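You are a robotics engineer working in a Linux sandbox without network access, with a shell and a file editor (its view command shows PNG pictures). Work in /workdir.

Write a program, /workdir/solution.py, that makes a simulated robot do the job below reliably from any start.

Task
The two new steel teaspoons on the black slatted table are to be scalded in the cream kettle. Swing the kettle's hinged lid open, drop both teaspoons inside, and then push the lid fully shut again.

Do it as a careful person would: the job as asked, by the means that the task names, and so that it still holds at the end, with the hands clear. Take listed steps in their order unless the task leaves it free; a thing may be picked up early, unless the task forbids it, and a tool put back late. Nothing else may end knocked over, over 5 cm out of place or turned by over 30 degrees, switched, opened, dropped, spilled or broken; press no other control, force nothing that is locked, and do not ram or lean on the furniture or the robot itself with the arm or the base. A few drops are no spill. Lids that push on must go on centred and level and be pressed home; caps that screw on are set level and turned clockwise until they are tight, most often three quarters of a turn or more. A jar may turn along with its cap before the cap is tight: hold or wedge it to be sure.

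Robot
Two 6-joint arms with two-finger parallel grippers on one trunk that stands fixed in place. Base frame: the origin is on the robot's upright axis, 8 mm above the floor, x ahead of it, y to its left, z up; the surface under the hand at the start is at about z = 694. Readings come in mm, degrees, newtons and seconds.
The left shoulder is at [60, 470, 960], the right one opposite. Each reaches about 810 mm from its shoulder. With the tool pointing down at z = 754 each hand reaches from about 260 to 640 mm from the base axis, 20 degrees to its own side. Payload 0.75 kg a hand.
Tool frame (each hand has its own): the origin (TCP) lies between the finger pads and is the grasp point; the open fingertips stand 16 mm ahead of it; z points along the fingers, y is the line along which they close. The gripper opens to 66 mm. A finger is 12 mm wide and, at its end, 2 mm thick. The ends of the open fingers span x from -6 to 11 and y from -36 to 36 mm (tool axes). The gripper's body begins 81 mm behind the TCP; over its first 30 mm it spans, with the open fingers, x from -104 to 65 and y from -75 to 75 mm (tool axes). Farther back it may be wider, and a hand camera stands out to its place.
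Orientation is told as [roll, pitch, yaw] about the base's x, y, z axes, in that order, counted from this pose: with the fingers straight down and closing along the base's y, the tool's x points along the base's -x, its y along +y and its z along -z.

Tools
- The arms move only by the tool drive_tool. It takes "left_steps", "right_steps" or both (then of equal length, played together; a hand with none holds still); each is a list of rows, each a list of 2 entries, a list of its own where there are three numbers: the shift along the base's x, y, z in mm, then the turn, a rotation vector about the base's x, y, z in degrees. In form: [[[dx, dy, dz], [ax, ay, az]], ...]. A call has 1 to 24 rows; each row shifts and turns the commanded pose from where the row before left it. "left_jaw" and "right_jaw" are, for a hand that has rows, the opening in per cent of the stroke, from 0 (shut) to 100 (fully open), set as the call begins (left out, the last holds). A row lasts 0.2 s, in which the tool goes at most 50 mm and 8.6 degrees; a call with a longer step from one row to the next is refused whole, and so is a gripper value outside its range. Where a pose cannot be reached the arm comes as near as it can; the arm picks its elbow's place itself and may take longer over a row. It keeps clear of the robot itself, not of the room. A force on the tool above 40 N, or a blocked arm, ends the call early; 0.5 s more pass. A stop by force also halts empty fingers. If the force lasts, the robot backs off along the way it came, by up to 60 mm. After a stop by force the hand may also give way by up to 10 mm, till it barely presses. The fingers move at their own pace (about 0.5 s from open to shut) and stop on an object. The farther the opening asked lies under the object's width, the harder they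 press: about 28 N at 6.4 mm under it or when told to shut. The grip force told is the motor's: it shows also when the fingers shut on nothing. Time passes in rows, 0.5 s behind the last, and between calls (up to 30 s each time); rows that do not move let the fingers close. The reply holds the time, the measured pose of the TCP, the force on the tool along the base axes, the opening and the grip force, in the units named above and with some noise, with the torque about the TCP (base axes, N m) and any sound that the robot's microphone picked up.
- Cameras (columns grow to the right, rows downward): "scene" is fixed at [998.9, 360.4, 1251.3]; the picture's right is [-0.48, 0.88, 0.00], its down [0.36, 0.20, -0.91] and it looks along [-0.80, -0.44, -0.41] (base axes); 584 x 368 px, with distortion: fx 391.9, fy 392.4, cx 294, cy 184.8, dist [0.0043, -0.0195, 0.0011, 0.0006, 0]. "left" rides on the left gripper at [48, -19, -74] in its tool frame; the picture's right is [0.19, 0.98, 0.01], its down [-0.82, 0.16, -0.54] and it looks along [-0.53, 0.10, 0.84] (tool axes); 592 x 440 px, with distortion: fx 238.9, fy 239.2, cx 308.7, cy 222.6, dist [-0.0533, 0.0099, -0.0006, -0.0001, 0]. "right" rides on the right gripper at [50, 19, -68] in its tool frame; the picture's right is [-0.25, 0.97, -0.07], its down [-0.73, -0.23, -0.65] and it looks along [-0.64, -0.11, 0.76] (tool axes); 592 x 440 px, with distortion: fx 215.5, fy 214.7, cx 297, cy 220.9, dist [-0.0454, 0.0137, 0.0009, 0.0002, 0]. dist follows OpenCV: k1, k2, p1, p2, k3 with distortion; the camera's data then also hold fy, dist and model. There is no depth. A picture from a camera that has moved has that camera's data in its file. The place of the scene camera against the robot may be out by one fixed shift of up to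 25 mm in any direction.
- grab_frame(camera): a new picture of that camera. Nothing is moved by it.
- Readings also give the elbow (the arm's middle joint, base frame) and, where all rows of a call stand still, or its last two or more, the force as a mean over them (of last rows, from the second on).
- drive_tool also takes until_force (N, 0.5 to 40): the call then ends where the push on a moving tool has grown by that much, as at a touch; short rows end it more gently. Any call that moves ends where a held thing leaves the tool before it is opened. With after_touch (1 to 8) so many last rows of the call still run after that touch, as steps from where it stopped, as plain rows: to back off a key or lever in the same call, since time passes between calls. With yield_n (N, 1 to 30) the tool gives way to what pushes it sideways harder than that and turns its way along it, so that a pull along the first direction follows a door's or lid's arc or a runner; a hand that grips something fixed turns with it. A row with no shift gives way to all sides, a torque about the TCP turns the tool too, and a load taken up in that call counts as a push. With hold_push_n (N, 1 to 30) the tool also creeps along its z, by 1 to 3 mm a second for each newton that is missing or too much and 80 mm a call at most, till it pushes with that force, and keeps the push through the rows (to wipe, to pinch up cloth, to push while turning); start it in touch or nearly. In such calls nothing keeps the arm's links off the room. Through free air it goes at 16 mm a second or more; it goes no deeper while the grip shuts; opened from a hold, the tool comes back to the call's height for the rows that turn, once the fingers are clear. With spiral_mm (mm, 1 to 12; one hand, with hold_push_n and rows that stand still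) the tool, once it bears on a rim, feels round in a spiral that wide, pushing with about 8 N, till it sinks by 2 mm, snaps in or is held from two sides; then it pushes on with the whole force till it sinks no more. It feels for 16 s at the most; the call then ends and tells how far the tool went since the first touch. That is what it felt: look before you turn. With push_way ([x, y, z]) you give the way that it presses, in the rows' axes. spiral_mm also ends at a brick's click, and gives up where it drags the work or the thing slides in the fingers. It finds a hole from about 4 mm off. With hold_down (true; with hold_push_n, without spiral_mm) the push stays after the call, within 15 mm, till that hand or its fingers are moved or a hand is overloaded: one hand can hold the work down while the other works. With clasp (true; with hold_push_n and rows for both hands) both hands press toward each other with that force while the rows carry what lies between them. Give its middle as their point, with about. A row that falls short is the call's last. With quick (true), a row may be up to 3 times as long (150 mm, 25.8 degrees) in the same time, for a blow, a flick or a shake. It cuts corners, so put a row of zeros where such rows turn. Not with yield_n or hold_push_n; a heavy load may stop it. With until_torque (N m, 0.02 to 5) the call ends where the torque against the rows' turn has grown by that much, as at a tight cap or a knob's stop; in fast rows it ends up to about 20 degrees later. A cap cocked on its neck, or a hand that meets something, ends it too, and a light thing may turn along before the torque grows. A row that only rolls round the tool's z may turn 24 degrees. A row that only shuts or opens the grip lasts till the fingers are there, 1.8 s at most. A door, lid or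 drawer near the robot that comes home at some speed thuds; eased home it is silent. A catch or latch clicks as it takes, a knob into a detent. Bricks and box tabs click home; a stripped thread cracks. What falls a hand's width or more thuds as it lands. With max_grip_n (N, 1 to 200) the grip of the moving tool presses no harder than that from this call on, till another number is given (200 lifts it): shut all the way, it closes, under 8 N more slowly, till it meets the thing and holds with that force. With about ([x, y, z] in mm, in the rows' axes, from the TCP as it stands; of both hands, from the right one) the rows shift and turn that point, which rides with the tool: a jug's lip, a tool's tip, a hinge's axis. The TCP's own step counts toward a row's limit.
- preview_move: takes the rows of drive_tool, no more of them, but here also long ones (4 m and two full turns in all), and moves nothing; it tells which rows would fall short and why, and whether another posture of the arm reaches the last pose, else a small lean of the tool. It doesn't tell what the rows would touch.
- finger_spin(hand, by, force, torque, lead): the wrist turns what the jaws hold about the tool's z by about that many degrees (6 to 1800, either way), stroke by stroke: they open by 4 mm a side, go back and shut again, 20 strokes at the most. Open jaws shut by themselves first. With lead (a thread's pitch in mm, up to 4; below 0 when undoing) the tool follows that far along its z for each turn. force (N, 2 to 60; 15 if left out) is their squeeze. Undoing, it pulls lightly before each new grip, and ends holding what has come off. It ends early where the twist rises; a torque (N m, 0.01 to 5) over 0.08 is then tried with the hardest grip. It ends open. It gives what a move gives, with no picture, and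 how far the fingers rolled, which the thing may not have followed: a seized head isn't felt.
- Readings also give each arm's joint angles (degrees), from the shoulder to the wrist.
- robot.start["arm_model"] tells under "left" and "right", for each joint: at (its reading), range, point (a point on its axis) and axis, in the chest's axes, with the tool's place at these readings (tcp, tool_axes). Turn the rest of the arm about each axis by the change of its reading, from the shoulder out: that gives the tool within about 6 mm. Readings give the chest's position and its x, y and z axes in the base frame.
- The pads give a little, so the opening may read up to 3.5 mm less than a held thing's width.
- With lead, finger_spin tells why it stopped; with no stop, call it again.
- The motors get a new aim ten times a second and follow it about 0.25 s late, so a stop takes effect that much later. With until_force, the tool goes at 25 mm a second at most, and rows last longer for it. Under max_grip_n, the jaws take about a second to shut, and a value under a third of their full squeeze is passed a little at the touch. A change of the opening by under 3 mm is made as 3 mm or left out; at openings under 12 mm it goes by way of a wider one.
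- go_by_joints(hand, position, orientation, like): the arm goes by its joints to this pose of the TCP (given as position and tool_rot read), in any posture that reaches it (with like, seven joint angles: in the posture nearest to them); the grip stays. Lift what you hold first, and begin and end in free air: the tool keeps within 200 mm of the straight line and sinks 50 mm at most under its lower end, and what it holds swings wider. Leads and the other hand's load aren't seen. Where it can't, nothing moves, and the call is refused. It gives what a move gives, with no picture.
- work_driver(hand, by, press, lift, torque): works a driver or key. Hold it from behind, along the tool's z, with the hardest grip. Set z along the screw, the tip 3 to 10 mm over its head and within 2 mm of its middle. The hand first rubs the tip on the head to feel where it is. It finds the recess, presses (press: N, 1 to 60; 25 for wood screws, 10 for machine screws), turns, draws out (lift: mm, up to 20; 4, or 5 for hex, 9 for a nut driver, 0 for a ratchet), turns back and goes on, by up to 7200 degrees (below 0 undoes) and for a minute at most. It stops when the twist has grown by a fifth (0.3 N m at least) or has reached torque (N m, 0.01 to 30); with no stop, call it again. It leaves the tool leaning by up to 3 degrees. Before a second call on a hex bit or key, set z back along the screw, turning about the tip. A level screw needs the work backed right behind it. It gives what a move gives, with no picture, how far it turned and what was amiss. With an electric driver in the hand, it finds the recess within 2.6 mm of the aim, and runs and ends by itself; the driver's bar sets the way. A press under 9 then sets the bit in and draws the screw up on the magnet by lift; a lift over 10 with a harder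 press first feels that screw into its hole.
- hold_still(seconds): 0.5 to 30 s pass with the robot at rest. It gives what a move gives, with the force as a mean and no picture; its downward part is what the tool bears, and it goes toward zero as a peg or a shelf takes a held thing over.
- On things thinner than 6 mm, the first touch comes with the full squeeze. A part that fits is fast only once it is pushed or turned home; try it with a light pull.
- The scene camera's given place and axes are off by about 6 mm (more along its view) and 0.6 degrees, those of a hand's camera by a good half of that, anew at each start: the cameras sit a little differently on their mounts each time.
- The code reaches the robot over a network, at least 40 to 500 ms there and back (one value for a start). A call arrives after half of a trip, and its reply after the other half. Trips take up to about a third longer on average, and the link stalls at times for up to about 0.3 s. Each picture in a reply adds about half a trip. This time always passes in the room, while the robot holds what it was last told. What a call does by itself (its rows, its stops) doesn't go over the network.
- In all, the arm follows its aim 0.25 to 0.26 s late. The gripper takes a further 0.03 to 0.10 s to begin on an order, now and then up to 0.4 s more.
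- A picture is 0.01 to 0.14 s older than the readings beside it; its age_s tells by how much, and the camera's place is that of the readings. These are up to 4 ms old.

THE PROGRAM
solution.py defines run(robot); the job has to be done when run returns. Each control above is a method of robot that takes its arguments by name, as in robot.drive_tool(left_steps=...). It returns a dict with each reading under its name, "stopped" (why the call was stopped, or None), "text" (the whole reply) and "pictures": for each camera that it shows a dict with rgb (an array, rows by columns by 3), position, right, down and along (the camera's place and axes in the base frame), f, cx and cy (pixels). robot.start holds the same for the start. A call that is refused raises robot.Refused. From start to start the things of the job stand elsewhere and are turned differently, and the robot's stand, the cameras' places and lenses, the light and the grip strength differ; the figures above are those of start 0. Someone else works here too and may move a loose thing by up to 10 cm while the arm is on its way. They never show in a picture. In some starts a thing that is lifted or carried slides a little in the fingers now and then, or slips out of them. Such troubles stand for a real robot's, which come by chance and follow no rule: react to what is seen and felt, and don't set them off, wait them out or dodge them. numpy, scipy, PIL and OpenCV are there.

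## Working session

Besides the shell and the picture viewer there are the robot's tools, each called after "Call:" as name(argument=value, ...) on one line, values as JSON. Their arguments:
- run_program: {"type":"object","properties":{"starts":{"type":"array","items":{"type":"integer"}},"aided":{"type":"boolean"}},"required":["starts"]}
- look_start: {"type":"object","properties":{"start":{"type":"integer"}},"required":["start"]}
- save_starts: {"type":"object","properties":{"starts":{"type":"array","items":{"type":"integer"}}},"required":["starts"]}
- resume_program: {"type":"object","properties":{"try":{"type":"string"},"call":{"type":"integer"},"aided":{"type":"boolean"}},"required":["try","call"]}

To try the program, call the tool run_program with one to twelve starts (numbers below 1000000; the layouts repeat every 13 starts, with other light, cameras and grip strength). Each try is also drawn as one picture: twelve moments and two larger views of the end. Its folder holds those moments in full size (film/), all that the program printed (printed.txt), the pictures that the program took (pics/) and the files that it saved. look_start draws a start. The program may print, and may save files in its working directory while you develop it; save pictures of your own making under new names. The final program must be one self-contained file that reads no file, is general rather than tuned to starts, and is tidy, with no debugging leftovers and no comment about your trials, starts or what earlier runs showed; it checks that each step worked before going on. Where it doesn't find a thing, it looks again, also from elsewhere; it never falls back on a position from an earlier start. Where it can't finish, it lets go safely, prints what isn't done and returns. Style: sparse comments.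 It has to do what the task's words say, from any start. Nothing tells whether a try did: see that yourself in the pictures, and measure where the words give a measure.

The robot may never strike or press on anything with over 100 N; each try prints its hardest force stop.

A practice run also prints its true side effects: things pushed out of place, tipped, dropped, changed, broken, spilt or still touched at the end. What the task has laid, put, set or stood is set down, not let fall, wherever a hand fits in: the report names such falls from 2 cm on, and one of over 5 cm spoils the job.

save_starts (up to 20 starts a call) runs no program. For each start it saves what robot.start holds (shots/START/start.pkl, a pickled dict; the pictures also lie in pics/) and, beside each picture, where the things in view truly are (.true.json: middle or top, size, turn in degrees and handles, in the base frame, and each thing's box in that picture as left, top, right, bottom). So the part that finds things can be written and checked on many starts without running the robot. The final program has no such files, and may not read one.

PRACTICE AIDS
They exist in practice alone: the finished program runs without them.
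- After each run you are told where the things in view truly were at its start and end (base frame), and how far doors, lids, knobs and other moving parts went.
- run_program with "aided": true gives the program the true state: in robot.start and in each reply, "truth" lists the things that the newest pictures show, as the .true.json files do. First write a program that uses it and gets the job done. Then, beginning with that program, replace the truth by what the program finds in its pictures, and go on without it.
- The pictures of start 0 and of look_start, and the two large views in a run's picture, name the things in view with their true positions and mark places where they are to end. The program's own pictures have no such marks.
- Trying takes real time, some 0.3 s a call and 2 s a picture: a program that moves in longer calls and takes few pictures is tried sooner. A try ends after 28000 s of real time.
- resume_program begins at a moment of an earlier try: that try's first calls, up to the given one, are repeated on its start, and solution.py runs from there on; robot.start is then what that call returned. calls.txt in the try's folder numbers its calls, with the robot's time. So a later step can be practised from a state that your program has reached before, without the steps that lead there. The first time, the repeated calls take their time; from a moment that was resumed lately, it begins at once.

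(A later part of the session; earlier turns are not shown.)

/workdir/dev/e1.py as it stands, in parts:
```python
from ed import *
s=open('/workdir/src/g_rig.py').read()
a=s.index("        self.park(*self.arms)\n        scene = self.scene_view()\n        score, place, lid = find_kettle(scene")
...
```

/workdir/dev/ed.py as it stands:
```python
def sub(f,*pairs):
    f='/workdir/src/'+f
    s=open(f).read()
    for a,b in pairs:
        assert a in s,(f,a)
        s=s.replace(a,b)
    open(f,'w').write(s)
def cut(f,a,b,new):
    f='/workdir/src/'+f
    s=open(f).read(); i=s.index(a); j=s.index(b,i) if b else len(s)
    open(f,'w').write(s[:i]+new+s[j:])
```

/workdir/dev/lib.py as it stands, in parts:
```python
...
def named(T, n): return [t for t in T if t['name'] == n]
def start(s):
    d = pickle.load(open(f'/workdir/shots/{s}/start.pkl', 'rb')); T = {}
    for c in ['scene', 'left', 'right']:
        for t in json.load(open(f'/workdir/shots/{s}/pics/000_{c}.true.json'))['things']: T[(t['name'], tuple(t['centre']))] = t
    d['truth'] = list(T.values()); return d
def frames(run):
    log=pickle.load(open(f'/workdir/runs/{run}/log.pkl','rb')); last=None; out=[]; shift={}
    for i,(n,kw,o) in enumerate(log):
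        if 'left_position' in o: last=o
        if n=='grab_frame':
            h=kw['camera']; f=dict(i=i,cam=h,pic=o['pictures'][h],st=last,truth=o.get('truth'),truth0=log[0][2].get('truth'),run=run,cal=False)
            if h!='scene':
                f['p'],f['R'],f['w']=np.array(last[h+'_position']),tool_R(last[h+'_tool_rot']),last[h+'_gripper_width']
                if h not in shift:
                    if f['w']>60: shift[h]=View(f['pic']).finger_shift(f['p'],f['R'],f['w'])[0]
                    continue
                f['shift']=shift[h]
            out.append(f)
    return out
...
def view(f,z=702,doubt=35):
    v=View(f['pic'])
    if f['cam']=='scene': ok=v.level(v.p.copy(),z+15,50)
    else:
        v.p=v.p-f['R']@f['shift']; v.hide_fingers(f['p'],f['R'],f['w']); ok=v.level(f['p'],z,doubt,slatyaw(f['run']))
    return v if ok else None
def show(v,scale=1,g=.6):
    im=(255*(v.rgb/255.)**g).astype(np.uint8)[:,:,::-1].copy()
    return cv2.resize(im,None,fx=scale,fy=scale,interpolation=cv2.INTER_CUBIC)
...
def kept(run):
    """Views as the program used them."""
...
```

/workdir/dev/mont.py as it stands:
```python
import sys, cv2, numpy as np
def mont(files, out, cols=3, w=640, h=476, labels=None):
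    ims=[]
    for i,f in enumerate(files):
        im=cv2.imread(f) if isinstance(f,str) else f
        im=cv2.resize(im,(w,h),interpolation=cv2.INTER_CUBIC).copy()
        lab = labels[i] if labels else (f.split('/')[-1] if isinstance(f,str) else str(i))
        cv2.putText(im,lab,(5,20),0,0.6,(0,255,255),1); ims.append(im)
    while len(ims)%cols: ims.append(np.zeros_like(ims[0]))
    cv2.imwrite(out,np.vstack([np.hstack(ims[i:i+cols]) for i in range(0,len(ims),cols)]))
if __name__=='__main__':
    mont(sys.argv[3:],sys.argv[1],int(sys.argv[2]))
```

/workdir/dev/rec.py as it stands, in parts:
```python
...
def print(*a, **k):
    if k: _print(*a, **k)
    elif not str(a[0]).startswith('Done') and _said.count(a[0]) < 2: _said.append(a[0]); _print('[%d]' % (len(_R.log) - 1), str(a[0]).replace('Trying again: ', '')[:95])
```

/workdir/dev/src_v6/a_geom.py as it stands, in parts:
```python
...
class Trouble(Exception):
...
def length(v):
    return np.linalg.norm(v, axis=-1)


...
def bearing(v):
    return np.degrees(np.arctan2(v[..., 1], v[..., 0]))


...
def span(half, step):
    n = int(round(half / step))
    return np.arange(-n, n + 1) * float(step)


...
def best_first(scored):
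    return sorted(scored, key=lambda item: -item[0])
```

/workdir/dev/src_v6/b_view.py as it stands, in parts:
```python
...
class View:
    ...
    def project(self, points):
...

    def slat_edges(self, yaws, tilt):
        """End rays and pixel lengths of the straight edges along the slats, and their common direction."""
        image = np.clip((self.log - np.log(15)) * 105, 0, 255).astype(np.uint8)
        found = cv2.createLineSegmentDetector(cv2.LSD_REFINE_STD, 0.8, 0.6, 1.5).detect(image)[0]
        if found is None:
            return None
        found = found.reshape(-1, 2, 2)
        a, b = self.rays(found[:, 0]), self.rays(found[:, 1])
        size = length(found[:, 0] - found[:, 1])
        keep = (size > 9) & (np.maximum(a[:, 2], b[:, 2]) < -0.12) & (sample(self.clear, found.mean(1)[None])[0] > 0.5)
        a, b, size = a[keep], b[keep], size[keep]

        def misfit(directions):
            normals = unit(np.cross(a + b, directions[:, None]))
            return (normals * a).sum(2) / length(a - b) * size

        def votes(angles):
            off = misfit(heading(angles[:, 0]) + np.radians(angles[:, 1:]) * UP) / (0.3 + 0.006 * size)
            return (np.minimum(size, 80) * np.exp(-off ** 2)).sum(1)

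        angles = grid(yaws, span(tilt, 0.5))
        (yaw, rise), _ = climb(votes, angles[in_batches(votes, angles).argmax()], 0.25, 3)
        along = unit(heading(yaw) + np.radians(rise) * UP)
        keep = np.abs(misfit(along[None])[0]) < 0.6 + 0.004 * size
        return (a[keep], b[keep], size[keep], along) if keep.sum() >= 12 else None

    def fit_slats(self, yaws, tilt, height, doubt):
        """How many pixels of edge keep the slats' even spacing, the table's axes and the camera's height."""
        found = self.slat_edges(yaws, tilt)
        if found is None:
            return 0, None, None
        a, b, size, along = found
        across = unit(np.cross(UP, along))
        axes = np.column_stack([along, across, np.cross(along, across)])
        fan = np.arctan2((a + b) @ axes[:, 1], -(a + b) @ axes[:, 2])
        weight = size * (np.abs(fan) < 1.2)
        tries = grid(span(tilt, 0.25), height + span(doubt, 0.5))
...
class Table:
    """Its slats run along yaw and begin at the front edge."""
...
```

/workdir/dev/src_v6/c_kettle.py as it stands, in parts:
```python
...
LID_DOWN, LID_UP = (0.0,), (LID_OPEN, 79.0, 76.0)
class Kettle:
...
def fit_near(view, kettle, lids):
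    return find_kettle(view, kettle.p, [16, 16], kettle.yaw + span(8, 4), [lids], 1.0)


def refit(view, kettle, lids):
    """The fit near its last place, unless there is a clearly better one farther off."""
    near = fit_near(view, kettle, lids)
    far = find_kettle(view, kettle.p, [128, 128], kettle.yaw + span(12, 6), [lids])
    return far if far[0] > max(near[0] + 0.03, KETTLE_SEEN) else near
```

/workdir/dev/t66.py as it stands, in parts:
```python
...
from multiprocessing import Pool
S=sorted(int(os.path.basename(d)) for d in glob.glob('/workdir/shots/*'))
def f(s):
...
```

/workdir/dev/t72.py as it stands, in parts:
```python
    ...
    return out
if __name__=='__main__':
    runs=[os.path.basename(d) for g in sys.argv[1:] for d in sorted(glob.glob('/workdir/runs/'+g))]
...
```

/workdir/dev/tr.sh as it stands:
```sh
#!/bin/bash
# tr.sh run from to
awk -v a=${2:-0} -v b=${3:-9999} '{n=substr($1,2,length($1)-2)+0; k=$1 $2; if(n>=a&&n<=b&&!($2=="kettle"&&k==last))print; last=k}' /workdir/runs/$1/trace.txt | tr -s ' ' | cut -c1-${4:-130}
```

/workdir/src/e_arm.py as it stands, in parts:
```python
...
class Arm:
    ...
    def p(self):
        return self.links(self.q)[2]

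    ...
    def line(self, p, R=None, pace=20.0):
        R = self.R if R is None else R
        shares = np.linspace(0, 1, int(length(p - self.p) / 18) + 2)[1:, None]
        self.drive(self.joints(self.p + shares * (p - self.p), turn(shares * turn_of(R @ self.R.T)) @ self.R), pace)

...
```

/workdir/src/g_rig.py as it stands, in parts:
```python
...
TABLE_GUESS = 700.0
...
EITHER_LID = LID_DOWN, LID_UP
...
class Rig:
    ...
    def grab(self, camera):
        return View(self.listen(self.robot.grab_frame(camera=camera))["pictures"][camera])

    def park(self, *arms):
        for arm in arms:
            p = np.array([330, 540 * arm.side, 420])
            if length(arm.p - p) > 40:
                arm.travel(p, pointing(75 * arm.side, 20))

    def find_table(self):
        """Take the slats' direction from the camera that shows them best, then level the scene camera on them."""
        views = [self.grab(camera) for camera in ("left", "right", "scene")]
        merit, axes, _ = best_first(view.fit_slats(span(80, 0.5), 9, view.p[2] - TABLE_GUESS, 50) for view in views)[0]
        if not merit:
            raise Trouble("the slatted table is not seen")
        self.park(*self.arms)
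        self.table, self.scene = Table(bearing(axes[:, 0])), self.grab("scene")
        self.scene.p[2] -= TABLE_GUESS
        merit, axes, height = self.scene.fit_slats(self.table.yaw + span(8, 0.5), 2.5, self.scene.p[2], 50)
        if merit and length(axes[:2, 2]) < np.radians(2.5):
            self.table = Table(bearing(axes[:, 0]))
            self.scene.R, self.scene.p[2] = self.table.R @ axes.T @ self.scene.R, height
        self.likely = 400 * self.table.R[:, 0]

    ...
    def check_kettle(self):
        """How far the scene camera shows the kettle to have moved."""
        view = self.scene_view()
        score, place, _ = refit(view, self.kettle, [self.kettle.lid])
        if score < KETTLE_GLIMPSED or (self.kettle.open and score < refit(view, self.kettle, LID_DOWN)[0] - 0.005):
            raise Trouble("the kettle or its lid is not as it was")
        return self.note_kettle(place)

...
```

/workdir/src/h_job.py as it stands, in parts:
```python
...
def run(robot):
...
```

Call:
run_program(starts=[112,113,114,115,116,117,118,119,120,121,122,123], aided=true)

```text
start 112: the program ran to its end; ended at 507 s after 218 calls; force stops 0; side effects: none; picture: runs/035_start112/film.png
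truly, at the start (base frame, mm): kettle lid middle [544.0, -94.0, 910.0], turned to -0.0 degrees (shut 0.0, open 82.0); teaspoon middle [391.0, 63.0, 718.0], turned -35.0 degrees; kettle middle [530.0, -118.0, 809.0], turned -118.0 degrees; teaspoon middle [431.0, 274.0, 718.0], turned 73.0 degrees; paper cup middle [490.0, -550.0, 767.0], turned -88.0 degrees; kettle switch middle [434.0, -94.0, 733.0], turned to -0.0 degrees (shut 0.0, open 14.0)
truly, at the end (base frame, mm): kettle lid middle [542.0, -96.0, 910.0], turned to -0.0 degrees (shut 0.0, open 82.0); kettle middle [529.0, -121.0, 809.0], turned -117.0 degrees; paper cup middle [490.0, -550.0, 767.0], turned -88.0 degrees
truly, parts that move: kettle lid turns from 0 (shut) to 82 (open) degrees: -0 at the start, -0 to 82 on the way, -0 at the end; kettle switch turns from 0 (shut) to 14 (open) degrees: -0 at the start, -0 to -0 on the way, 0 at the end

start 113: the program ran to its end; ended at 462 s after 177 calls; force stops 0; side effects: none; picture: runs/035_start113/film.png
truly, at the start (base frame, mm): kettle lid middle [354.0, -170.0, 909.0], turned to -0.0 degrees (shut 0.0, open 82.0); teaspoon middle [399.0, 3.0, 717.0], turned 18.0 degrees; kettle middle [380.0, -179.0, 808.0], turned -18.0 degrees; teaspoon middle [376.0, 108.0, 717.0], turned -37.0 degrees; kettle switch middle [374.0, -278.0, 732.0], turned to -0.0 degrees (shut 0.0, open 14.0)
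truly, at the end (base frame, mm): kettle lid middle [357.0, -177.0, 909.0], turned to -0.0 degrees (shut 0.0, open 82.0); teaspoon middle [356.0, -178.0, 732.0], turned -65.0 degrees; kettle middle [384.0, -184.0, 808.0], turned -14.0 degrees; teaspoon middle [351.0, -181.0, 732.0], turned -17.0 degrees; paper cup middle [408.0, -679.0, 767.0], turned -45.0 degrees
truly, parts that move: kettle lid turns from 0 (shut) to 82 (open) degrees: -0 at the start, -0 to 82 on the way, -0 at the end; kettle switch turns from 0 (shut) to 14 (open) degrees: -0 at the start, -0 to -0 on the way, 0 at the end

start 114: the program ran to its end; ended at 544 s after 231 calls; force stops 0; side effects: none; picture: runs/035_start114/film.png
truly, at the start (base frame, mm): kettle lid middle [450.0, -201.0, 906.0], turned to -0.0 degrees (shut 0.0, open 82.0); teaspoon middle [370.0, 98.0, 714.0], turned 104.0 degrees; kettle middle [454.0, -174.0, 805.0], turned 82.0 degrees; teaspoon middle [421.0, 276.0, 714.0], turned -101.0 degrees; kettle switch middle [553.0, -163.0, 729.0], turned to -0.0 degrees (shut 0.0, open 14.0)
truly, at the end (base frame, mm): kettle lid middle [446.0, -201.0, 906.0], turned to -0.0 degrees (shut 0.0, open 82.0); kettle middle [452.0, -174.0, 805.0], turned 80.0 degrees; teaspoon middle [441.0, -196.0, 728.0], turned 29.0 degrees; paper cup middle [471.0, -645.0, 763.0], turned -94.0 degrees
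truly, parts that move: kettle lid turns from 0 (shut) to 82 (open) degrees: -0 at the start, -0 to 81.8 on the way, -0 at the end; kettle switch turns from 0 (shut) to 14 (open) degrees: -0 at the start, -0 to -0 on the way, 0 at the end

start 115: the program ran to its end; ended at 668 s after 269 calls; force stops 0; side effects: none; picture: runs/035_start115/film.png
truly, at the start (base frame, mm): kettle lid middle [418.0, -246.0, 894.0], turned to -0.0 degrees (shut 0.0, open 82.0); teaspoon middle [388.0, 4.0, 702.0], turned 156.0 degrees; kettle middle [390.0, -247.0, 793.0], turned -176.0 degrees; teaspoon middle [508.0, 23.0, 702.0], turned -98.0 degrees; kettle switch middle [360.0, -152.0, 717.0], turned to -0.0 degrees (shut 0.0, open 14.0)
truly, at the end (base frame, mm): kettle lid middle [414.0, -245.0, 894.0], turned to -0.0 degrees (shut 0.0, open 82.0); kettle middle [386.0, -247.0, 793.0], turned -176.0 degrees; teaspoon middle [422.0, -238.0, 720.0], turned -12.0 degrees; paper cup middle [464.0, -686.0, 751.0], turned -74.0 degrees
truly, parts that move: kettle lid turns from 0 (shut) to 82 (open) degrees: -0 at the start, -0 to 82 on the way, -0 at the end; kettle switch turns from 0 (shut) to 14 (open) degrees: -0 at the start, -0 to -0 on the way, 0 at the end
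[180] the fingers missed the teaspoon

start 116: the program ran to its end; ended at 469 s after 181 calls; force stops 0; side effects: none; picture: runs/035_start116/film.png
truly, at the start (base frame, mm): kettle lid middle [409.0, -189.0, 910.0], turned to -0.0 degrees (shut 0.0, open 82.0); teaspoon middle [392.0, 54.0, 719.0], turned -32.0 degrees; kettle middle [409.0, -217.0, 809.0], turned -89.0 degrees; teaspoon middle [353.0, 177.0, 719.0], turned 26.0 degrees; kettle switch middle [313.0, -242.0, 734.0], turned to -0.0 degrees (shut 0.0, open 14.0)
truly, at the end (base frame, mm): kettle lid middle [409.0, -184.0, 910.0], turned to -0.0 degrees (shut 0.0, open 82.0); teaspoon middle [427.0, -180.0, 742.0], turned 87.0 degrees; kettle middle [409.0, -212.0, 809.0], turned -88.0 degrees; paper cup middle [375.0, -591.0, 768.0], turned -105.0 degrees
truly, parts that move: kettle lid turns from 0 (shut) to 82 (open) degrees: -0 at the start, -0 to 82 on the way, -0 at the end; kettle switch turns from 0 (shut) to 14 (open) degrees: -0 at the start, -0 to -0 on the way, 0 at the end

start 117: the program ran to its end; ended at 608 s after 246 calls; force stops 0; side effects: none; picture: runs/035_start117/film.png
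truly, at the start (base frame, mm): kettle lid middle [456.0, -113.0, 907.0], turned to -0.0 degrees (shut 0.0, open 82.0); teaspoon middle [457.0, 121.0, 715.0], turned 3.0 degrees; kettle middle [441.0, -90.0, 806.0], turned 123.0 degrees; teaspoon middle [328.0, 269.0, 715.0], turned 35.0 degrees; paper cup middle [473.0, -597.0, 765.0], turned -87.0 degrees; kettle switch middle [509.0, -17.0, 730.0], turned to -0.0 degrees (shut 0.0, open 14.0)
truly, at the end (base frame, mm): kettle lid middle [411.0, -183.0, 907.0], turned to -0.0 degrees (shut 0.0, open 82.0); kettle middle [396.0, -159.0, 806.0], turned 121.0 degrees; paper cup middle [473.0, -597.0, 765.0], turned -87.0 degrees
truly, parts that move: kettle lid turns from 0 (shut) to 82 (open) degrees: -0 at the start, -0 to 82 on the way, -0 at the end; kettle switch turns from 0 (shut) to 14 (open) degrees: -0 at the start, -0 to -0 on the way, 0 at the end
[69] the kettle has moved

start 118: the program ran to its end; ended at 780 s after 346 calls; force stops 2, the hardest at 40 N; side effects: none; picture: runs/035_start118/film.png
truly, at the start (base frame, mm): kettle lid middle [367.0, -168.0, 901.0], turned to -0.0 degrees (shut 0.0, open 82.0); teaspoon middle [359.0, 71.0, 709.0], turned -68.0 degrees; kettle middle [391.0, -154.0, 800.0], turned 32.0 degrees; teaspoon middle [365.0, 280.0, 709.0], turned -1.0 degrees; kettle switch middle [462.0, -223.0, 724.0], turned to -0.0 degrees (shut 0.0, open 14.0)
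truly, at the end (base frame, mm): kettle lid middle [365.0, -166.0, 901.0], turned to -0.0 degrees (shut 0.0, open 82.0); kettle middle [390.0, -153.0, 800.0], turned 28.0 degrees; paper cup middle [494.0, -580.0, 758.0], turned -51.0 degrees
truly, parts that move: kettle lid turns from 0 (shut) to 82 (open) degrees: -0 at the start, -0 to 82 on the way, -0 at the end; kettle switch turns from 0 (shut) to 14 (open) degrees: -0 at the start, -0 to -0 on the way, 0 at the end
[98] stopped in row 4 (left hand): the force on the tool passed its limit at 40 N (the readings are 
[136] stopped in row 4 (left hand): the force on the tool passed its limit at 40 N (the readings are

start 119: the program ran to its end; ended at 516 s after 230 calls; force stops 0; side effects: none; picture: runs/035_start119/film.png
truly, at the start (base frame, mm): kettle lid middle [501.0, -285.0, 894.0], turned to -0.0 degrees (shut 0.0, open 82.0); teaspoon middle [417.0, -25.0, 702.0], turned 49.0 degrees; kettle middle [509.0, -258.0, 793.0], turned 75.0 degrees; teaspoon middle [414.0, 162.0, 702.0], turned -50.0 degrees
truly, at the end (base frame, mm): kettle lid middle [492.0, -289.0, 894.0], turned to -0.0 degrees (shut 0.0, open 82.0); teaspoon middle [478.0, -289.0, 716.0], turned -90.0 degrees; kettle middle [500.0, -262.0, 793.0], turned 75.0 degrees; teaspoon middle [491.0, -293.0, 716.0], turned 14.0 degrees; paper cup middle [408.0, -734.0, 751.0], turned -71.0 degrees
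truly, parts that move: kettle lid turns from 0 (shut) to 82 (open) degrees: -0 at the start, -0 to 82 on the way, -0 at the end; kettle switch turns from 0 (shut) to 14 (open) degrees: -0 at the start, -0 to -0 on the way, 0 at the end

start 120: the program ran to its end; ended at 190 s after 73 calls; force stops 0; side effects: none; picture: runs/035_start120/film.png
truly, at the start (base frame, mm): kettle lid middle [485.0, -35.0, 905.0], turned to -0.0 degrees (shut 0.0, open 82.0); teaspoon middle [382.0, 188.0, 713.0], turned -56.0 degrees; kettle middle [478.0, -62.0, 804.0], turned -104.0 degrees; teaspoon middle [306.0, 234.0, 713.0], turned -86.0 degrees; paper cup middle [571.0, -572.0, 762.0], turned -92.0 degrees; kettle switch middle [378.0, -62.0, 728.0], turned to -0.0 degrees (shut 0.0, open 14.0)
truly, at the end (base frame, mm): kettle lid middle [485.0, -35.0, 905.0], turned to -0.0 degrees (shut 0.0, open 82.0); teaspoon middle [382.0, 188.0, 713.0], turned -56.0 degrees; kettle middle [478.0, -62.0, 804.0], turned -104.0 degrees; teaspoon middle [306.0, 234.0, 713.0], turned -86.0 degrees
truly, parts that move: kettle lid turns from 0 (shut) to 82 (open) degrees: -0 at the start, -0 to -0 on the way, -0 at the end; kettle switch turns from 0 (shut) to 14 (open) degrees: -0 at the start, -0 to -0 on the way, -0 at the end
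[36] the kettle is not found
[48] the kettle is not found
[72] Giving up: the kettle is not found. Not done: find the kettle, find the teaspoons, open the lid

start 121: the program ran to its end; ended at 846 s after 363 calls; force stops 0; side effects: none; picture: runs/035_start121/film.png
truly, at the start (base frame, mm): kettle lid middle [496.0, -257.0, 897.0], turned to -0.0 degrees (shut 0.0, open 82.0); teaspoon middle [365.0, 91.0, 705.0], turned -18.0 degrees; kettle middle [493.0, -229.0, 796.0], turned 97.0 degrees; teaspoon middle [452.0, 241.0, 705.0], turned 119.0 degrees; kettle switch middle [586.0, -193.0, 720.0], turned to -0.0 degrees (shut 0.0, open 14.0); burnt milk pan middle [592.0, -596.0, 748.0], turned -45.0 degrees; oil dish middle [647.0, -314.0, 721.0], turned -63.0 degrees
truly, at the end (base frame, mm): kettle lid middle [495.0, -258.0, 897.0], turned to -0.0 degrees (shut 0.0, open 82.0); kettle middle [492.0, -230.0, 796.0], turned 97.0 degrees; teaspoon middle [511.0, -268.0, 722.0], turned 61.0 degrees; paper cup middle [391.0, -663.0, 754.0], turned -108.0 degrees
truly, parts that move: kettle lid turns from 0 (shut) to 82 (open) degrees: -0 at the start, -0 to 82 on the way, -0 at the end; kettle switch turns from 0 (shut) to 14 (open) degrees: -0 at the start, -0 to -0 on the way, 0 at the end
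[137] stopped in row 5 (left hand): the held thing left the tool
[185] the kettle or its lid is not as it was
[218] the kettle or its lid is not as it was

start 122: the program ran to its end; ended at 409 s after 172 calls; force stops 0; side effects: none; picture: runs/035_start122/film.png
truly, at the start (base frame, mm): kettle lid middle [488.0, -12.0, 894.0], turned to -0.0 degrees (shut 0.0, open 82.0); teaspoon middle [318.0, 114.0, 702.0], turned -79.0 degrees; kettle middle [488.0, -40.0, 793.0], turned -90.0 degrees; teaspoon middle [382.0, 246.0, 702.0], turned -74.0 degrees; kettle switch middle [391.0, -64.0, 717.0], turned to -0.0 degrees (shut 0.0, open 14.0)
truly, at the end (base frame, mm): kettle lid middle [492.0, -7.0, 894.0], turned to -0.0 degrees (shut 0.0, open 82.0); teaspoon middle [502.0, -3.0, 728.0], turned 79.0 degrees; kettle middle [491.0, -35.0, 793.0], turned -91.0 degrees; teaspoon middle [481.0, -4.0, 716.0], turned 84.0 degrees; paper cup middle [488.0, -570.0, 751.0], turned -87.0 degrees
truly, parts that move: kettle lid turns from 0 (shut) to 82 (open) degrees: -0 at the start, -0 to 82 on the way, -0 at the end; kettle switch turns from 0 (shut) to 14 (open) degrees: -0 at the start, -0 to -0 on the way, 0 at the end

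start 123: the program ran to its end; ended at 465 s after 188 calls; force stops 0; side effects: none; picture: runs/035_start123/film.png
truly, at the start (base frame, mm): kettle lid middle [437.0, -203.0, 910.0], turned to -0.0 degrees (shut 0.0, open 82.0); teaspoon middle [435.0, -49.0, 719.0], turned -26.0 degrees; kettle middle [465.0, -210.0, 810.0], turned -14.0 degrees; teaspoon middle [437.0, 118.0, 719.0], turned -42.0 degrees; kettle switch middle [465.0, -310.0, 734.0], turned to -0.0 degrees (shut 0.0, open 14.0)
truly, at the end (base frame, mm): kettle lid middle [443.0, -204.0, 910.0], turned to -0.0 degrees (shut 0.0, open 82.0); kettle middle [470.0, -212.0, 810.0], turned -15.0 degrees; teaspoon middle [433.0, -204.0, 733.0], turned -60.0 degrees; paper cup middle [446.0, -738.0, 768.0], turned -118.0 degrees
truly, parts that move: kettle lid turns from 0 (shut) to 82 (open) degrees: -0 at the start, -0 to 81.9 on the way, -0 at the end; kettle switch turns from 0 (shut) to 14 (open) degrees: -0 at the start, -0 to -0 on the way, 0 at the end
```

```bash
cd /workdir/dev && cat t72.out; python ver.py '035_*' | cut -c1-150; awk 'NR<=24' ../runs/035_start120/trace.txt | tr -s ' ' | cut -c1-170
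```

```text
112 time [1.73 4.41]
032/1032.43 [-0.0, 0.048, 0.067, -0.75, -0.5, 0.559]
035_start112 tilt 5 F 35 in 2 last outside 159 of 219 135:thud 135:drop(5.5) 160:thud 160:drop(6.0) 188:click
035_start113 tilt 4 F 26 in 2 last outside 141 of 178 118:thud 118:drop(5.8) 142:thud 142:drop(5.6) 165:click
035_start114 tilt 1 F 33 in 1 last outside 164 of 232 140:thud 140:drop(5.8) 165:thud 165:drop(5.8) 196:click
035_start115 tilt 3 F 35 in 2 last outside 209 of 270 150:thud 150:drop(5.6) 210:thud 210:drop(1.9) 239:click
035_start116 tilt 3 F 28 in 2 last outside 142 of 182 118:thud 118:drop(5.8) 143:thud 143:drop(5.9) 169:click
035_start117 tilt 2 F 30 in 2 last outside 185 of 247 163:thud 163:drop(6.0) 186:thud 186:drop(5.8) 212:click
035_start118 tilt 3 F 35 in 2 last outside 250 of 347 222:thud 222:drop(5.9) 251:drop(5.9) 313:click
035_start119 tilt 2 F 32 in 2 last outside 161 of 231 138:thud 138:drop(5.8) 162:thud 162:drop(5.7) 196:click
035_start120 tilt 0 F 24 in 0 last outside 73 of 74 
035_start121 tilt 2 F 29 in 2 last outside 298 of 364 162:thud 162:drop(5.6) 194:lay(4.8) 225:lay(5.2) 250:lay(6.0) 277:lay(5.0) 299:thud 299:drop(5.6
035_start122 tilt 2 F 29 in 2 last outside 128 of 173 108:thud 108:drop(5.6) 129:thud 129:drop(5.6) 160:click
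035_start123 tilt 1 F 26 in 2 last outside 136 of 189 114:thud 114:drop(5.5) 137:thud 137:drop(5.8) 171:click
[9] learn left [ 0.4 -0.1 -0.2 0.3 -1.5 0.2] [ 0. -0. 0.] [ 0. 0. 696.2] res [-0. 0. -0.] 0.0
[13] learn left [-3.6 -0.1 -2.8 2.4 -3.5 -4.4] [ 0.2 2.1 -0. ] [ 0. 0. 702.] res [ 0.1 0.1 -0. ] -3.8
[18] learn right [-0.2 -0.2 -0.4 -1.1 -3.2 -4. ] [-0. -0.1 -0. ] [ 0. 0. 716.5] res [0. 0. 0.] -0.0
[20] learn right [ 0. -0.5 -2.2 -1.8 -4.6 -2.4] [ 2.8 1.1 -0. ] [ 0. 0. 727.8] res [0.1 1.7 0.1] -0.1
[24] calibrate yaw -82.0 front 103 scene [1306.7 -331.2 587.4]
[25] kettle scene (0.09 [ 377.5 -618.3 30.8 -5.8] 76.00) err [-108. -585.9] 134.6 true lid -0.0
[28] kettle right (0.05 [ 261.5 -660.8 -129.8 1. ] 0.00) err [-224. -628.4] -25.9 true lid -0.0
[28] kettle right (0.05 [ 413.5 -744.3 -41.2 -0.2] 82.00) err [ -72. -711.9] 62.6 true lid -0.0
[31] kettle right (0.02 [ -97.2 -421.7 47.8 2.8] 0.00) err [-582.7 -389.3] 151.6 true lid -0.0
[31] kettle right (0.05 [-101.2 -423.5 45.5 1.2] 79.00) err [-586.7 -391.1] 149.4 true lid -0.0
[33] learn right [-4. 3.6 -0.6 2.7 -4.8 -8.7] [ 4. -1.8 -0. ] [ 0. 0. 693.6] res [ 0.2 -0.1 -0.3] -20.2
[33] kettle right (0.05 [ 6.1 -421.9 -128.2 -0.2] 0.00) err [-479.4 -389.5] -24.4 true lid -0.0
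[33] kettle right (0.07 [ 6.3 -421.2 58.2 -2. ] 76.00) err [-479.2 -388.8] 162.1 true lid -0.0
[36] kettle right (0.02 [ 109.1 -436.4 -97.2 -0.5] 0.00) err [-376.4 -404. ] 6.6 true lid -0.0
[36] kettle right (0.02 [ 113.3 -527.1 -132. 0.2] 82.00) err [-372.2 -494.7] -28.1 true lid -0.0
[36] > stand_back 
[38] kettle scene (0.09 [ 133.5 -633.1 -166.8 0. ] 0.00) err [-352. -600.7] -62.9 true lid -0.0
[40] kettle right (0.01 [ 255.2 -539.6 -21.2 0.5] 0.00) err [-230.3 -507.2] 82.6 true lid -0.0
[40] kettle right (0.02 [ 255.5 -538.1 -20. 1. ] 82.00) err [-230. -505.7] 83.9 true lid -0.0
[43] kettle right (0.01 [ -55.4 -415.5 158.5 -1. ] 0.00) err [-540.9 -383.1] -97.6 true lid -0.0
[43] kettle right (0.01 [ -72.7 -441.5 -41. 0. ] 82.00) err [-558.2 -409.1] 62.9 true lid -0.0
[45] kettle right (0.05 [ 18.1 -489.9 135.2 -1. ] 0.00) err [-467.4 -457.5] -120.9 true lid -0.0
[45] kettle right (0.08 [ 22.1 -460.4 65. -0.5] 76.00) err [-463.4 -428. ] 168.9 true lid -0.0
[48] kettle right (0.03 [ 109.1 -436.9 -91.8 -0.2] 0.00) err [-376.4 -404.5] 12.1 true lid -0.0
```

View /workdir/runs/035_start120/film.png

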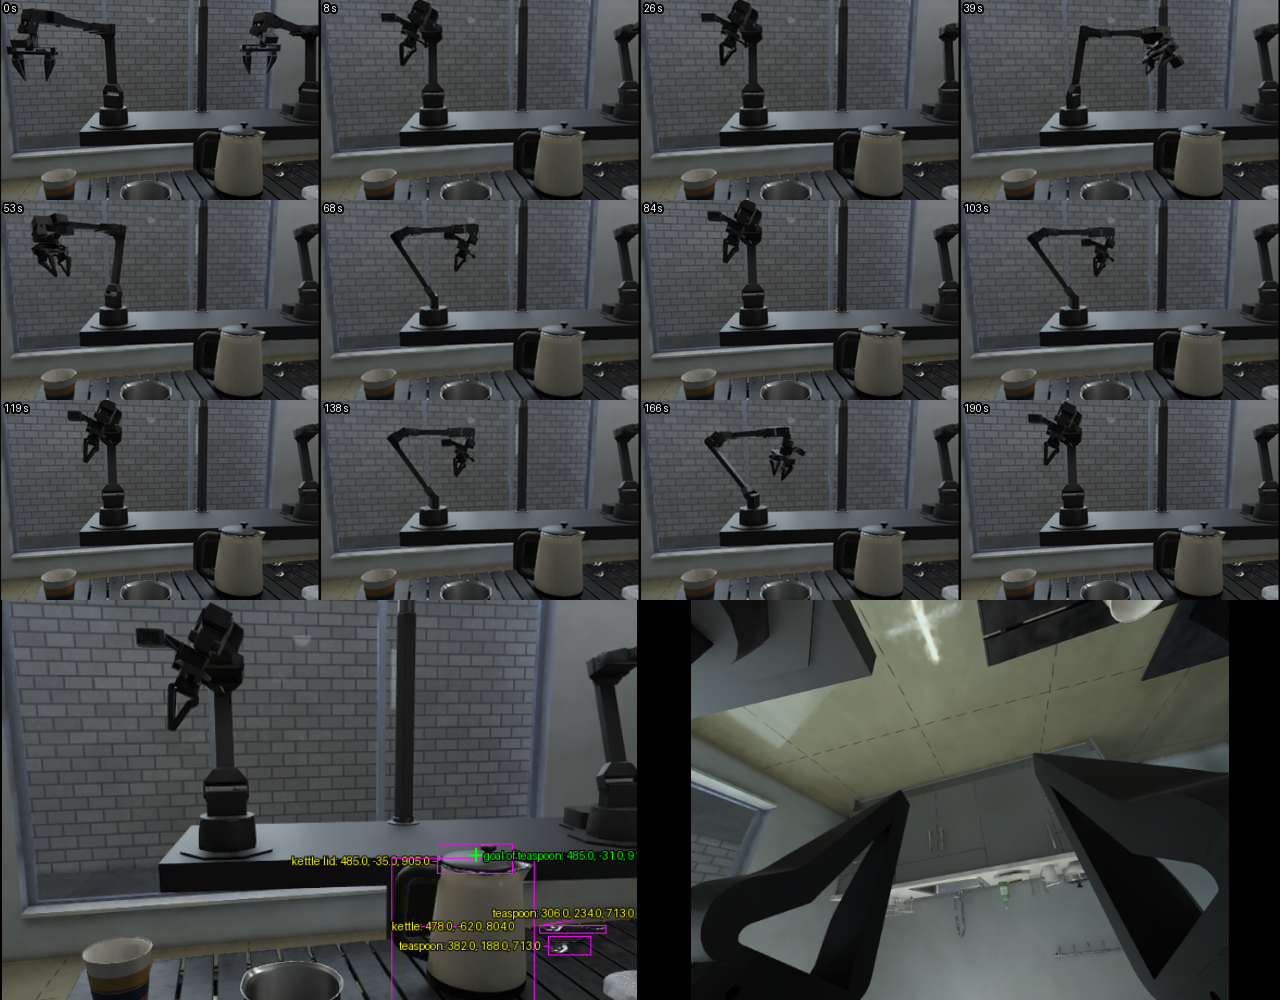

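```bash
cd /workdir/dev && cat > t74.py <<'E'
from lib import *
from multiprocessing import Pool
def work(d):
    log=pickle.load(open(d+'/log.pkl','rb')); r=[]
    for i in (1,2,3):
        c=log[i][1]['camera']; v=View(log[i][2]['pictures'][c]); m,ax,h=v.fit_slats(span(80,.5),9,v.p[2]-700,50)
        r+=[m,bearing(ax[:,0]) if m else 0]
    return os.path.basename(d),np.round(r).astype(int).tolist()
if __name__=='__main__':
    with Pool() as P:
        for r in P.map(work,[d for g in sys.argv[1:] for d in sorted(glob.glob('/workdir/runs/'+g))]): print(*r)
E
OMP_NUM_THREADS=1 python t74.py '035_*'; cat t22.py; python t22.py 3 035_start120:1,2,3
```

```text
035_start112 [5148, 5, 3393, 6, 2738, -85]
035_start113 [2716, -5, 5008, -9, 2308, -5]
035_start114 [2201, -9, 2883, -9, 3995, -5]
035_start115 [3341, 0, 5519, -2, 3615, 0]
035_start116 [4644, -5, 4531, -4, 2588, -4]
035_start117 [4825, 7, 2657, 2, 2750, -85]
035_start118 [3768, 4, 4268, 2, 0, 0]
035_start119 [3306, -6, 5573, -5, 3382, -6]
035_start120 [3157, 8, 2749, 6, 3234, -82]
035_start121 [3292, -3, 6108, -3, 3063, -2]
035_start122 [4268, 5, 3942, 4, 3090, 4]
035_start123 [3246, -8, 3679, -6, 2249, 86]
from lib import *
ims=[];L=[]
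for a in sys.argv[2:]:
    run,ids=a.split(':'); ids=list(map(int,ids.split(',')))
    for v in kept(run):
        if v.i in ids and v.name not in L:
            im=show(v); im[cv2.Canny((v.clear*255).astype(np.uint8),50,100)>0]=(0,0,255); ims.append(im); L.append(v.name)
mont(ims,'m1.png',int(sys.argv[1]),592,440,L)Traceback (most recent call last):
  File "/workdir/dev/t22.py", line 8, in <module>
    mont(ims,'m1.png',int(sys.argv[1]),592,440,L)
    ~~~~^^^^^^^^^^^^^^^^^^^^^^^^^^^^^^^^^^^^^^^^^
  File "/workdir/dev/mont.py", line 10, in mont
    cv2.imwrite(out,np.vstack([np.hstack(ims[i:i+cols]) for i in range(0,len(ims),cols)]))
                    ~~~~~~~~~^^^^^^^^^^^^^^^^^^^^^^^^^^^^^^^^^^^^^^^^^^^^^^^^^^^^^^^^^^^^
    return _nx.concatenate(arrs, 0, dtype=dtype, casting=casting)
           ~~~~~~~~~~~~~~~^^^^^^^^^^^^^^^^^^^^^^^^^^^^^^^^^^^^^^^
ValueError: need at least one array to concatenate
```

View /workdir/dev/m1.png

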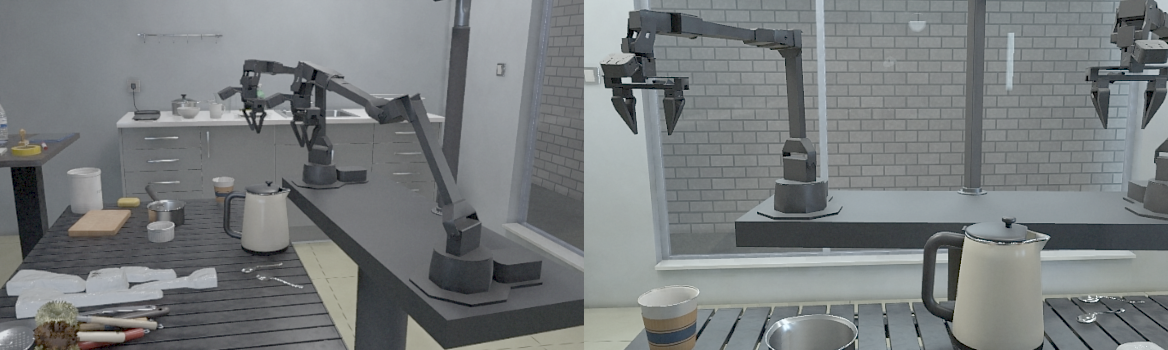

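```bash
cd /workdir/dev && cat > t75.py <<'E'
from lib import *
ims=[]
for r in sys.argv[1:]:
    log=pickle.load(open(f'/workdir/runs/{r}/log.pkl','rb')); v=View(log[3][2]['pictures']['scene']); im=show(v)
    a,b,size,al=v.slat_edges(span(80,.5),9)
    for p,q in zip(v.project(v.p+500*a),v.project(v.p+500*b)): cv2.line(im,tuple(p.astype(int)),tuple(q.astype(int)),(0,0,255),1)
    ims.append(im)
cv2.imwrite('m1.png',np.hstack([cv2.resize(i,(584,368)) for i in ims]))
E
python t75.py 035_start120 035_start121
```

```text
(no output)
```

View /workdir/dev/m1.png

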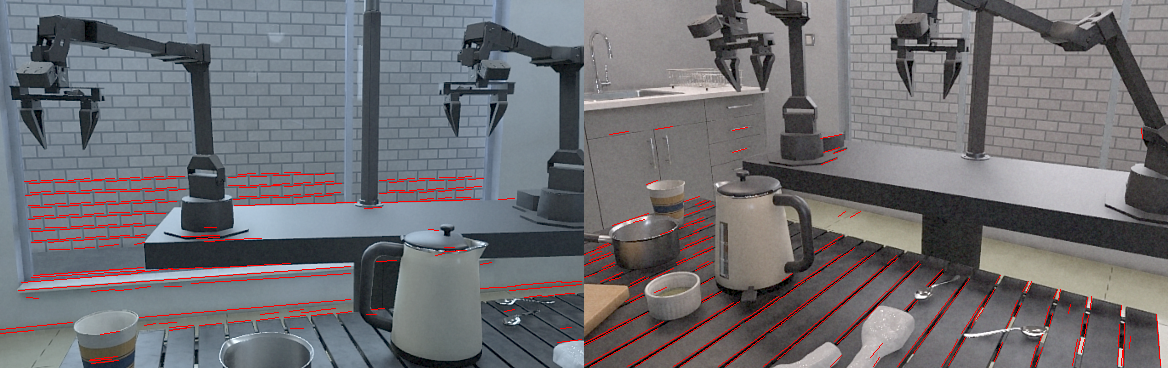

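```bash
cd /workdir/dev && cat > e3.py <<'E'
from ed import *
sub('b_view.py',('def slat_edges(self, yaws, tilt):','def slat_edges(self, yaws, tilt, height):'),
('found = self.slat_edges(yaws, tilt)','found = self.slat_edges(yaws, tilt, height)'),
('''        a, b, size = a[keep], b[keep], size[keep]

        def misfit''','''        on_table = self.p[:2] + height * (a + b)[:, :2] / np.maximum(-(a + b)[:, 2:], 0.1)
        keep &= (on_table[:, 0] > 0) & (length(on_table) < 1500)
        a, b, size = a[keep], b[keep], size[keep]

        def misfit'''))
cut('g_rig.py','    def find_table(self):','        self.scene.p[2] -= TABLE_GUESS','''    def find_table(self):
        """Take the slats' direction that the cameras back best, then level the scene camera on them."""
        views = [self.grab(camera) for camera in ("left", "right", "scene")]
        fits = best_first(view.fit_slats(span(80, 0.5), 9, view.p[2] - TABLE_GUESS, 50) for view in views)
        if not fits[0][0]:
            raise Trouble("the slatted table is not seen")
        merits, yaws = np.transpose([(merit, bearing(axes[:, 0])) for merit, axes, _ in fits if merit])
        self.table = Table(yaws[np.argmax((np.abs(yaws - yaws[:, None]) < 15) @ merits)])
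        self.park(*self.arms)
        self.scene = self.grab("scene")
''')
E
python e3.py; cat > t76.py <<'E'
from lib import *
from multiprocessing import Pool
def work(s):
    d=start(s); r=[s]
    for c in ('left','right','scene'):
        v=View(d['pictures'][c]); m,ax,h=v.fit_slats(span(80,.5),9,v.p[2]-700,50)
        r+=[m,bearing(ax[:,0]) if m else np.nan]
    k=named(d['truth'],'kettle'); k=k[0] if k else dict(yaw=np.nan,centre=[np.nan]*3)
    return r+[k['yaw'],*k['centre'][:2],*v.p]
if __name__=='__main__':
    S=sorted(int(os.path.basename(d)) for d in glob.glob('/workdir/shots/*') if os.path.exists(d+'/start.pkl'))
    S=[s for s in S if int(sys.argv[1])<=s<=int(sys.argv[2])]
    with Pool() as P: A=np.array(P.map(work,S))
    np.set_printoptions(precision=0); print(len(A)); print(np.percentile(A[:,[1,3,5]],[0,5,50],axis=0)); Y=A[:,[2,4,6]]
    print('scene none',np.isnan(Y[:,2]).sum())
    print(A[(np.nanmax(Y,1)-np.nanmin(Y,1)>8)|(np.nanmax(np.abs(Y),1)>16)|(A[:,[1,3]].min(1)<900)])
E
OMP_NUM_THREADS=1 OPENBLAS_NUM_THREADS=1 python t76.py 0 99999
```

```text
140
[[1670.  922. 1250.]
 [2208. 2496. 1843.]
 [3324. 4072. 2845.]]
scene none 0
[[  16. 4099.    8. 2419.    6. 1311.  -82. -104.  478.  -62. 1316. -176. 1129.]
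 [  84. 4135.   37.  922.   40. 1250.   40.   32.  477.  180. 1235.  251. 1119.]]
```

```bash
cd /workdir/dev && ./tr.sh 035_start121 180 186 170; grep -E "kettle scene" ../runs/035_start121/trace.txt | tr -s ' ' | awk '{n=substr($1,2,length($1)-2)+0; if(n==185||n==218||n==158||n==159)print}' ; grep -E "> (deliver|lay_down|pick)" ../runs/035_start121/trace.txt | tr -s ' '; python t22.py 2 035_start121:185,218
```

```text
[180] settle left off [0.3 0.7 0.7] F [-13.5 6.8 6.6] w 27.6
[182] > deliver left
[185] kettle scene (0.13 [ 444.4 -180.4 -18. -0.5] 76.00) err [-3. 5.4] -0.5 true lid 81.8
[185] > stand_back 
[185] > lay_down left [448.8 249.9 119.2]
[185] kettle scene (0.13 [ 444.4 -180.4 -18. -0.5] 76.00) err [-3. 5.4] -0.5 true lid 81.8
[185] kettle scene (0.13 [ 443.4 -181.4 -18.2 -1. ] 76.00) err [-4. 4.4] -0.7 true lid 81.8
[185] kettle scene (0.15 [ 445.1 -179.4 -17.5 -0.2] 0.00) err [-2.3 6.4] 0.0 true lid 81.8
[185] kettle scene (0.15 [ 444.6 -179.9 -17.2 -0.8] 0.00) err [-2.8 5.9] 0.3 true lid 81.8
[218] kettle scene (0.13 [ 444.2 -180.2 -18.5 -0.2] 76.00) err [-3.2 5.6] -1.0 true lid 81.8
[218] kettle scene (0.13 [ 443.7 -180.5 -18.8 -0.5] 76.00) err [-3.7 5.3] -1.2 true lid 81.8
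[218] kettle scene (0.14 [ 444.7 -179.2 -17.5 -0.5] 0.00) err [-2.7 6.6] 0.0 true lid 81.8
[218] kettle scene (0.14 [ 444.9 -179.5 -17. -0.5] 0.00) err [-2.5 6.3] 0.5 true lid 81.8
[129] > pick left [0. 0. 0. 0.] [447. 250.5 118.5]
[148] > pick left [0. 0. 0. 0.] [363.7 97.7 -16.8]
[154] > deliver left
[176] > pick left [0. 0. 0. 0.] [448.8 249.9 119.2]
[182] > deliver left
[185] > lay_down left [448.8 249.9 119.2]
[207] > pick left [0. 0. 0. 0.] [458.3 232.3 119. ]
[215] > deliver left
[218] > lay_down left [458.3 232.3 119. ]
[236] > pick left [0. 0. 0. 0.] [464. 222.6 119. ]
[242] > deliver left
[245] > lay_down left [464. 222.6 119. ]
[261] > pick left [0. 0. 0. 0.] [460. 228.8 118.2]
[267] > deliver left
[270] > lay_down left [460. 228.8 118.2]
[286] > pick left [0. 0. 0. 0.] [466. 217.4 118.2]
[292] > deliver left
```

View /workdir/dev/m1.png

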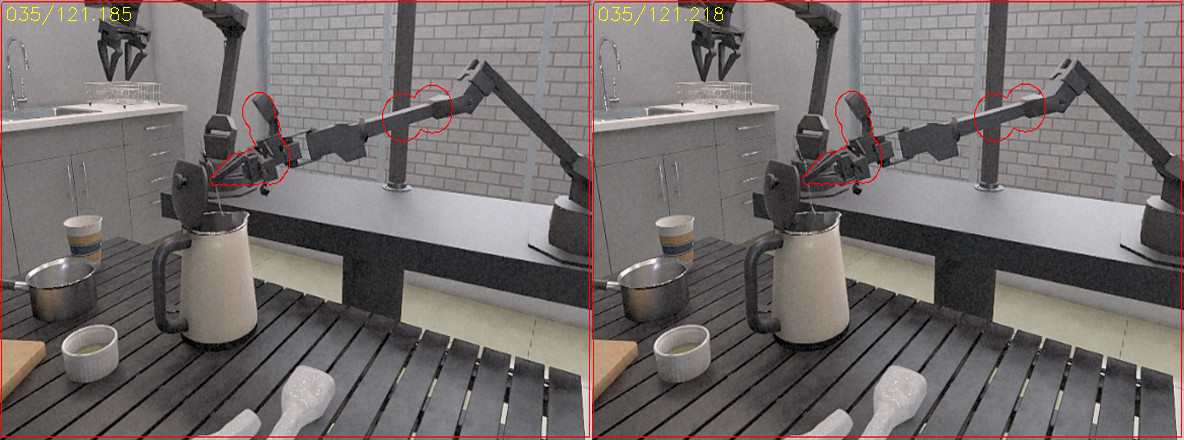

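```bash
cd /workdir/dev && cat > t77.py <<'E'
from lib import *
from multiprocessing import Pool
def work(run):
    V=kept(run); out=[]; seen=set(); m0=np.nan
    for v in V:
        if v.kind!='kettle' or v.cam!='scene' or v.i in seen or v.k is None: continue
        seen.add(v.i); parked=len(v.args[3])==2
        if not parked and v.lid<60: continue
        k=Kettle(*fit_near(v,Kettle(*v.k[:3]),[v.lid])[1][:2],v.k[2])
        up=[fit_near(v,k,[l])[0] for l in LID_UP]; dn=fit_near(v,k,LID_DOWN)[0]
        m=max(up)-dn
        if parked: m0=m
        out.append((int(run.split('start')[1]),v.i,parked,v.lid>60,m,min(up)-dn,m0))
    return out
if __name__=='__main__':
    runs=[os.path.basename(d) for g in sys.argv[1:] for d in sorted(glob.glob('/workdir/runs/'+g)) if not d.endswith('035_start120')]
    with Pool() as P: A=np.array(sum(P.map(work,runs,1),[]),float)
    np.save('t77.npy',A); np.set_printoptions(precision=3)
    q=[0,2,10,50,90,98,100]
    print('shut',np.percentile(A[A[:,3]==0,4],q))
    print('open parked',np.percentile(A[(A[:,3]==1)&(A[:,2]==1),4],q))
    B=A[(A[:,3]==1)&(A[:,2]==0)]; print('open busy',np.percentile(B[:,4],q),'worst angle',np.percentile(B[:,5],q),'vs baseline',np.percentile(B[:,4]-B[:,6],q)); print(B[B[:,4]<0.005])
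E
OMP_NUM_THREADS=1 OPENBLAS_NUM_THREADS=1 timeout 575 python t77.py '032_*' '034_*' '035_*'
```

```text
shut [-0.133 -0.123 -0.108 -0.069 -0.022  0.007  0.014]
open parked [0.032 0.041 0.047 0.071 0.124 0.155 0.16 ]
open busy [0.005 0.01  0.029 0.07  0.115 0.133 0.144] worst angle [-0.02  -0.018 -0.006  0.036  0.091  0.124  0.138] vs baseline [-0.106 -0.08  -0.031 -0.006  0.012  0.023  0.032]
[[1030.     175.       0.       1.       0.005    0.004    0.111]]
```

```bash
cd /workdir/dev && cat > e4.py <<'E'
from ed import *
sub('g_rig.py',('score, place, _ = refit(view, self.kettle, [self.kettle.lid])','score, place, _ = refit(view, self.kettle, EITHER_LID[self.kettle.open])'),
('LID_DOWN)[0] - 0.005','LID_DOWN)[0] - 0.015'))
E
python e4.py; cat > t78.py <<'E'
from lib import *
log=pickle.load(open(f'/workdir/runs/{sys.argv[1]}/log.pkl','rb'))
for i in range(int(sys.argv[2]),int(sys.argv[3])+1):
    n,kw,o=log[i]
    for h in('left','right'):
        if h+'_steps' in kw: print(i,h[0],np.round(np.sum([r[0] for r in kw[h+'_steps']],0),1),o[h+'_position'],'L',o['left_wrist_force'],'R',o['right_wrist_force'][2],(o['stopped'] or '')[11:18],*[t.get('now') for t in o['truth'] if t['name'] in('kettle lid',)])
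E
grep -E "press|pinch|unlatch" ../runs/035_start118/trace.txt | tr -s ' '; python t78.py 035_start118 86 98; python t78.py 035_start118 126 136
```

```text
[61] pinch 23.7
[84] press right True F [ 2.4 -0.9 21.6] strained -3 tip [ 308.8 -175.2 197.9]
[93] pinch 22.2
[122] press right True F [-6.5 -7.6 18.8] strained -3 tip [ 306.6 -172. 198. ]
[131] pinch 22.9
[161] press right True F [ 1.3 -6.7 17.6] strained -6 tip [ 307.5 -170.3 197.5]
[173] pinch 22.6
[179] unlatch F [ -0.4 8.7 -13.5]
[302] pinch 22.6
[313] press left True F [-0.8 4.5 24.3] strained -15 tip [ 348.4 -153.3 209.3]
[337] pinch 21.1
86 l [0. 0. 0.] [331.1, -104.3, 930.8] L [-7.2, 12.7, 3.6] R 22.1  -0.0
89 l [ 12.8 -19.    4.4] [341.9, -124.7, 934.1] L [-11.4, 19.3, -1.0] R 21.0  -0.0
92 l [  3.9 -19.2 -12.5] [349.3, -143.8, 922.4] L [-12.5, 20.8, 0.4] R 21.4  -0.0
93 l [0. 0. 0.] [348.4, -144.8, 922.3] L [-6.0, 12.2, 2.2] R 19.1  -0.0
94 l [ 0.6 -1.1  7. ] [348.5, -144.8, 922.3] L [-9.3, 17.7, -0.3] R 20.5  0.0
95 l [ 0.6 -1.1  7. ] [348.7, -144.9, 922.3] L [-17.5, 30.0, -2.3] R 20.3  0.0
96 l [ 0.6 -1.1  7. ] [349.1, -144.9, 922.7] L [-7.2, 17.6, -2.7] R 19.3  0.1
97 l [ 0.6 -1.1  7. ] [349.1, -145.0, 922.7] L [-15.7, 26.3, -8.8] R 21.3  0.1
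98 l [ 0.6 -1.1  7. ] [349.2, -144.9, 922.6] L [1.6, -4.6, 1.2] R -0.5 row 4 ( 0.0
126 l [  3.7 -17.6   1.8] [342.7, -125.6, 935.2] L [-10.8, 17.6, 1.7] R 18.0  -0.0
129 l [  5.6 -15.5 -13.5] [349.7, -139.5, 921.0] L [-9.8, 20.1, 1.6] R 18.8  -0.0
130 l [-1.1 -1.8  1. ] [348.5, -141.3, 922.3] L [-9.9, 20.2, 1.0] R 18.5  -0.0
131 l [0. 0. 0.] [348.5, -141.7, 922.6] L [-2.5, 5.6, 5.1] R 18.3  -0.0
132 l [ 0.6 -1.1  7. ] [348.6, -141.8, 922.6] L [-14.4, 25.7, -0.3] R 18.3  0.0
133 l [ 0.6 -1.1  7. ] [348.7, -142.2, 922.6] L [-17.9, 30.1, -1.9] R 19.3  0.0
134 l [ 0.6 -1.1  7. ] [348.9, -142.3, 922.7] L [-9.5, 20.4, -3.9] R 17.1  0.0
135 l [ 0.6 -1.1  7. ] [348.9, -142.4, 922.8] L [-7.8, 15.5, -4.8] R 18.3  0.1
136 l [ 0.6 -1.1  7. ] [349.6, -142.9, 922.6] L [2.1, -3.0, 0.7] R -0.9 row 4 ( 0.0
```

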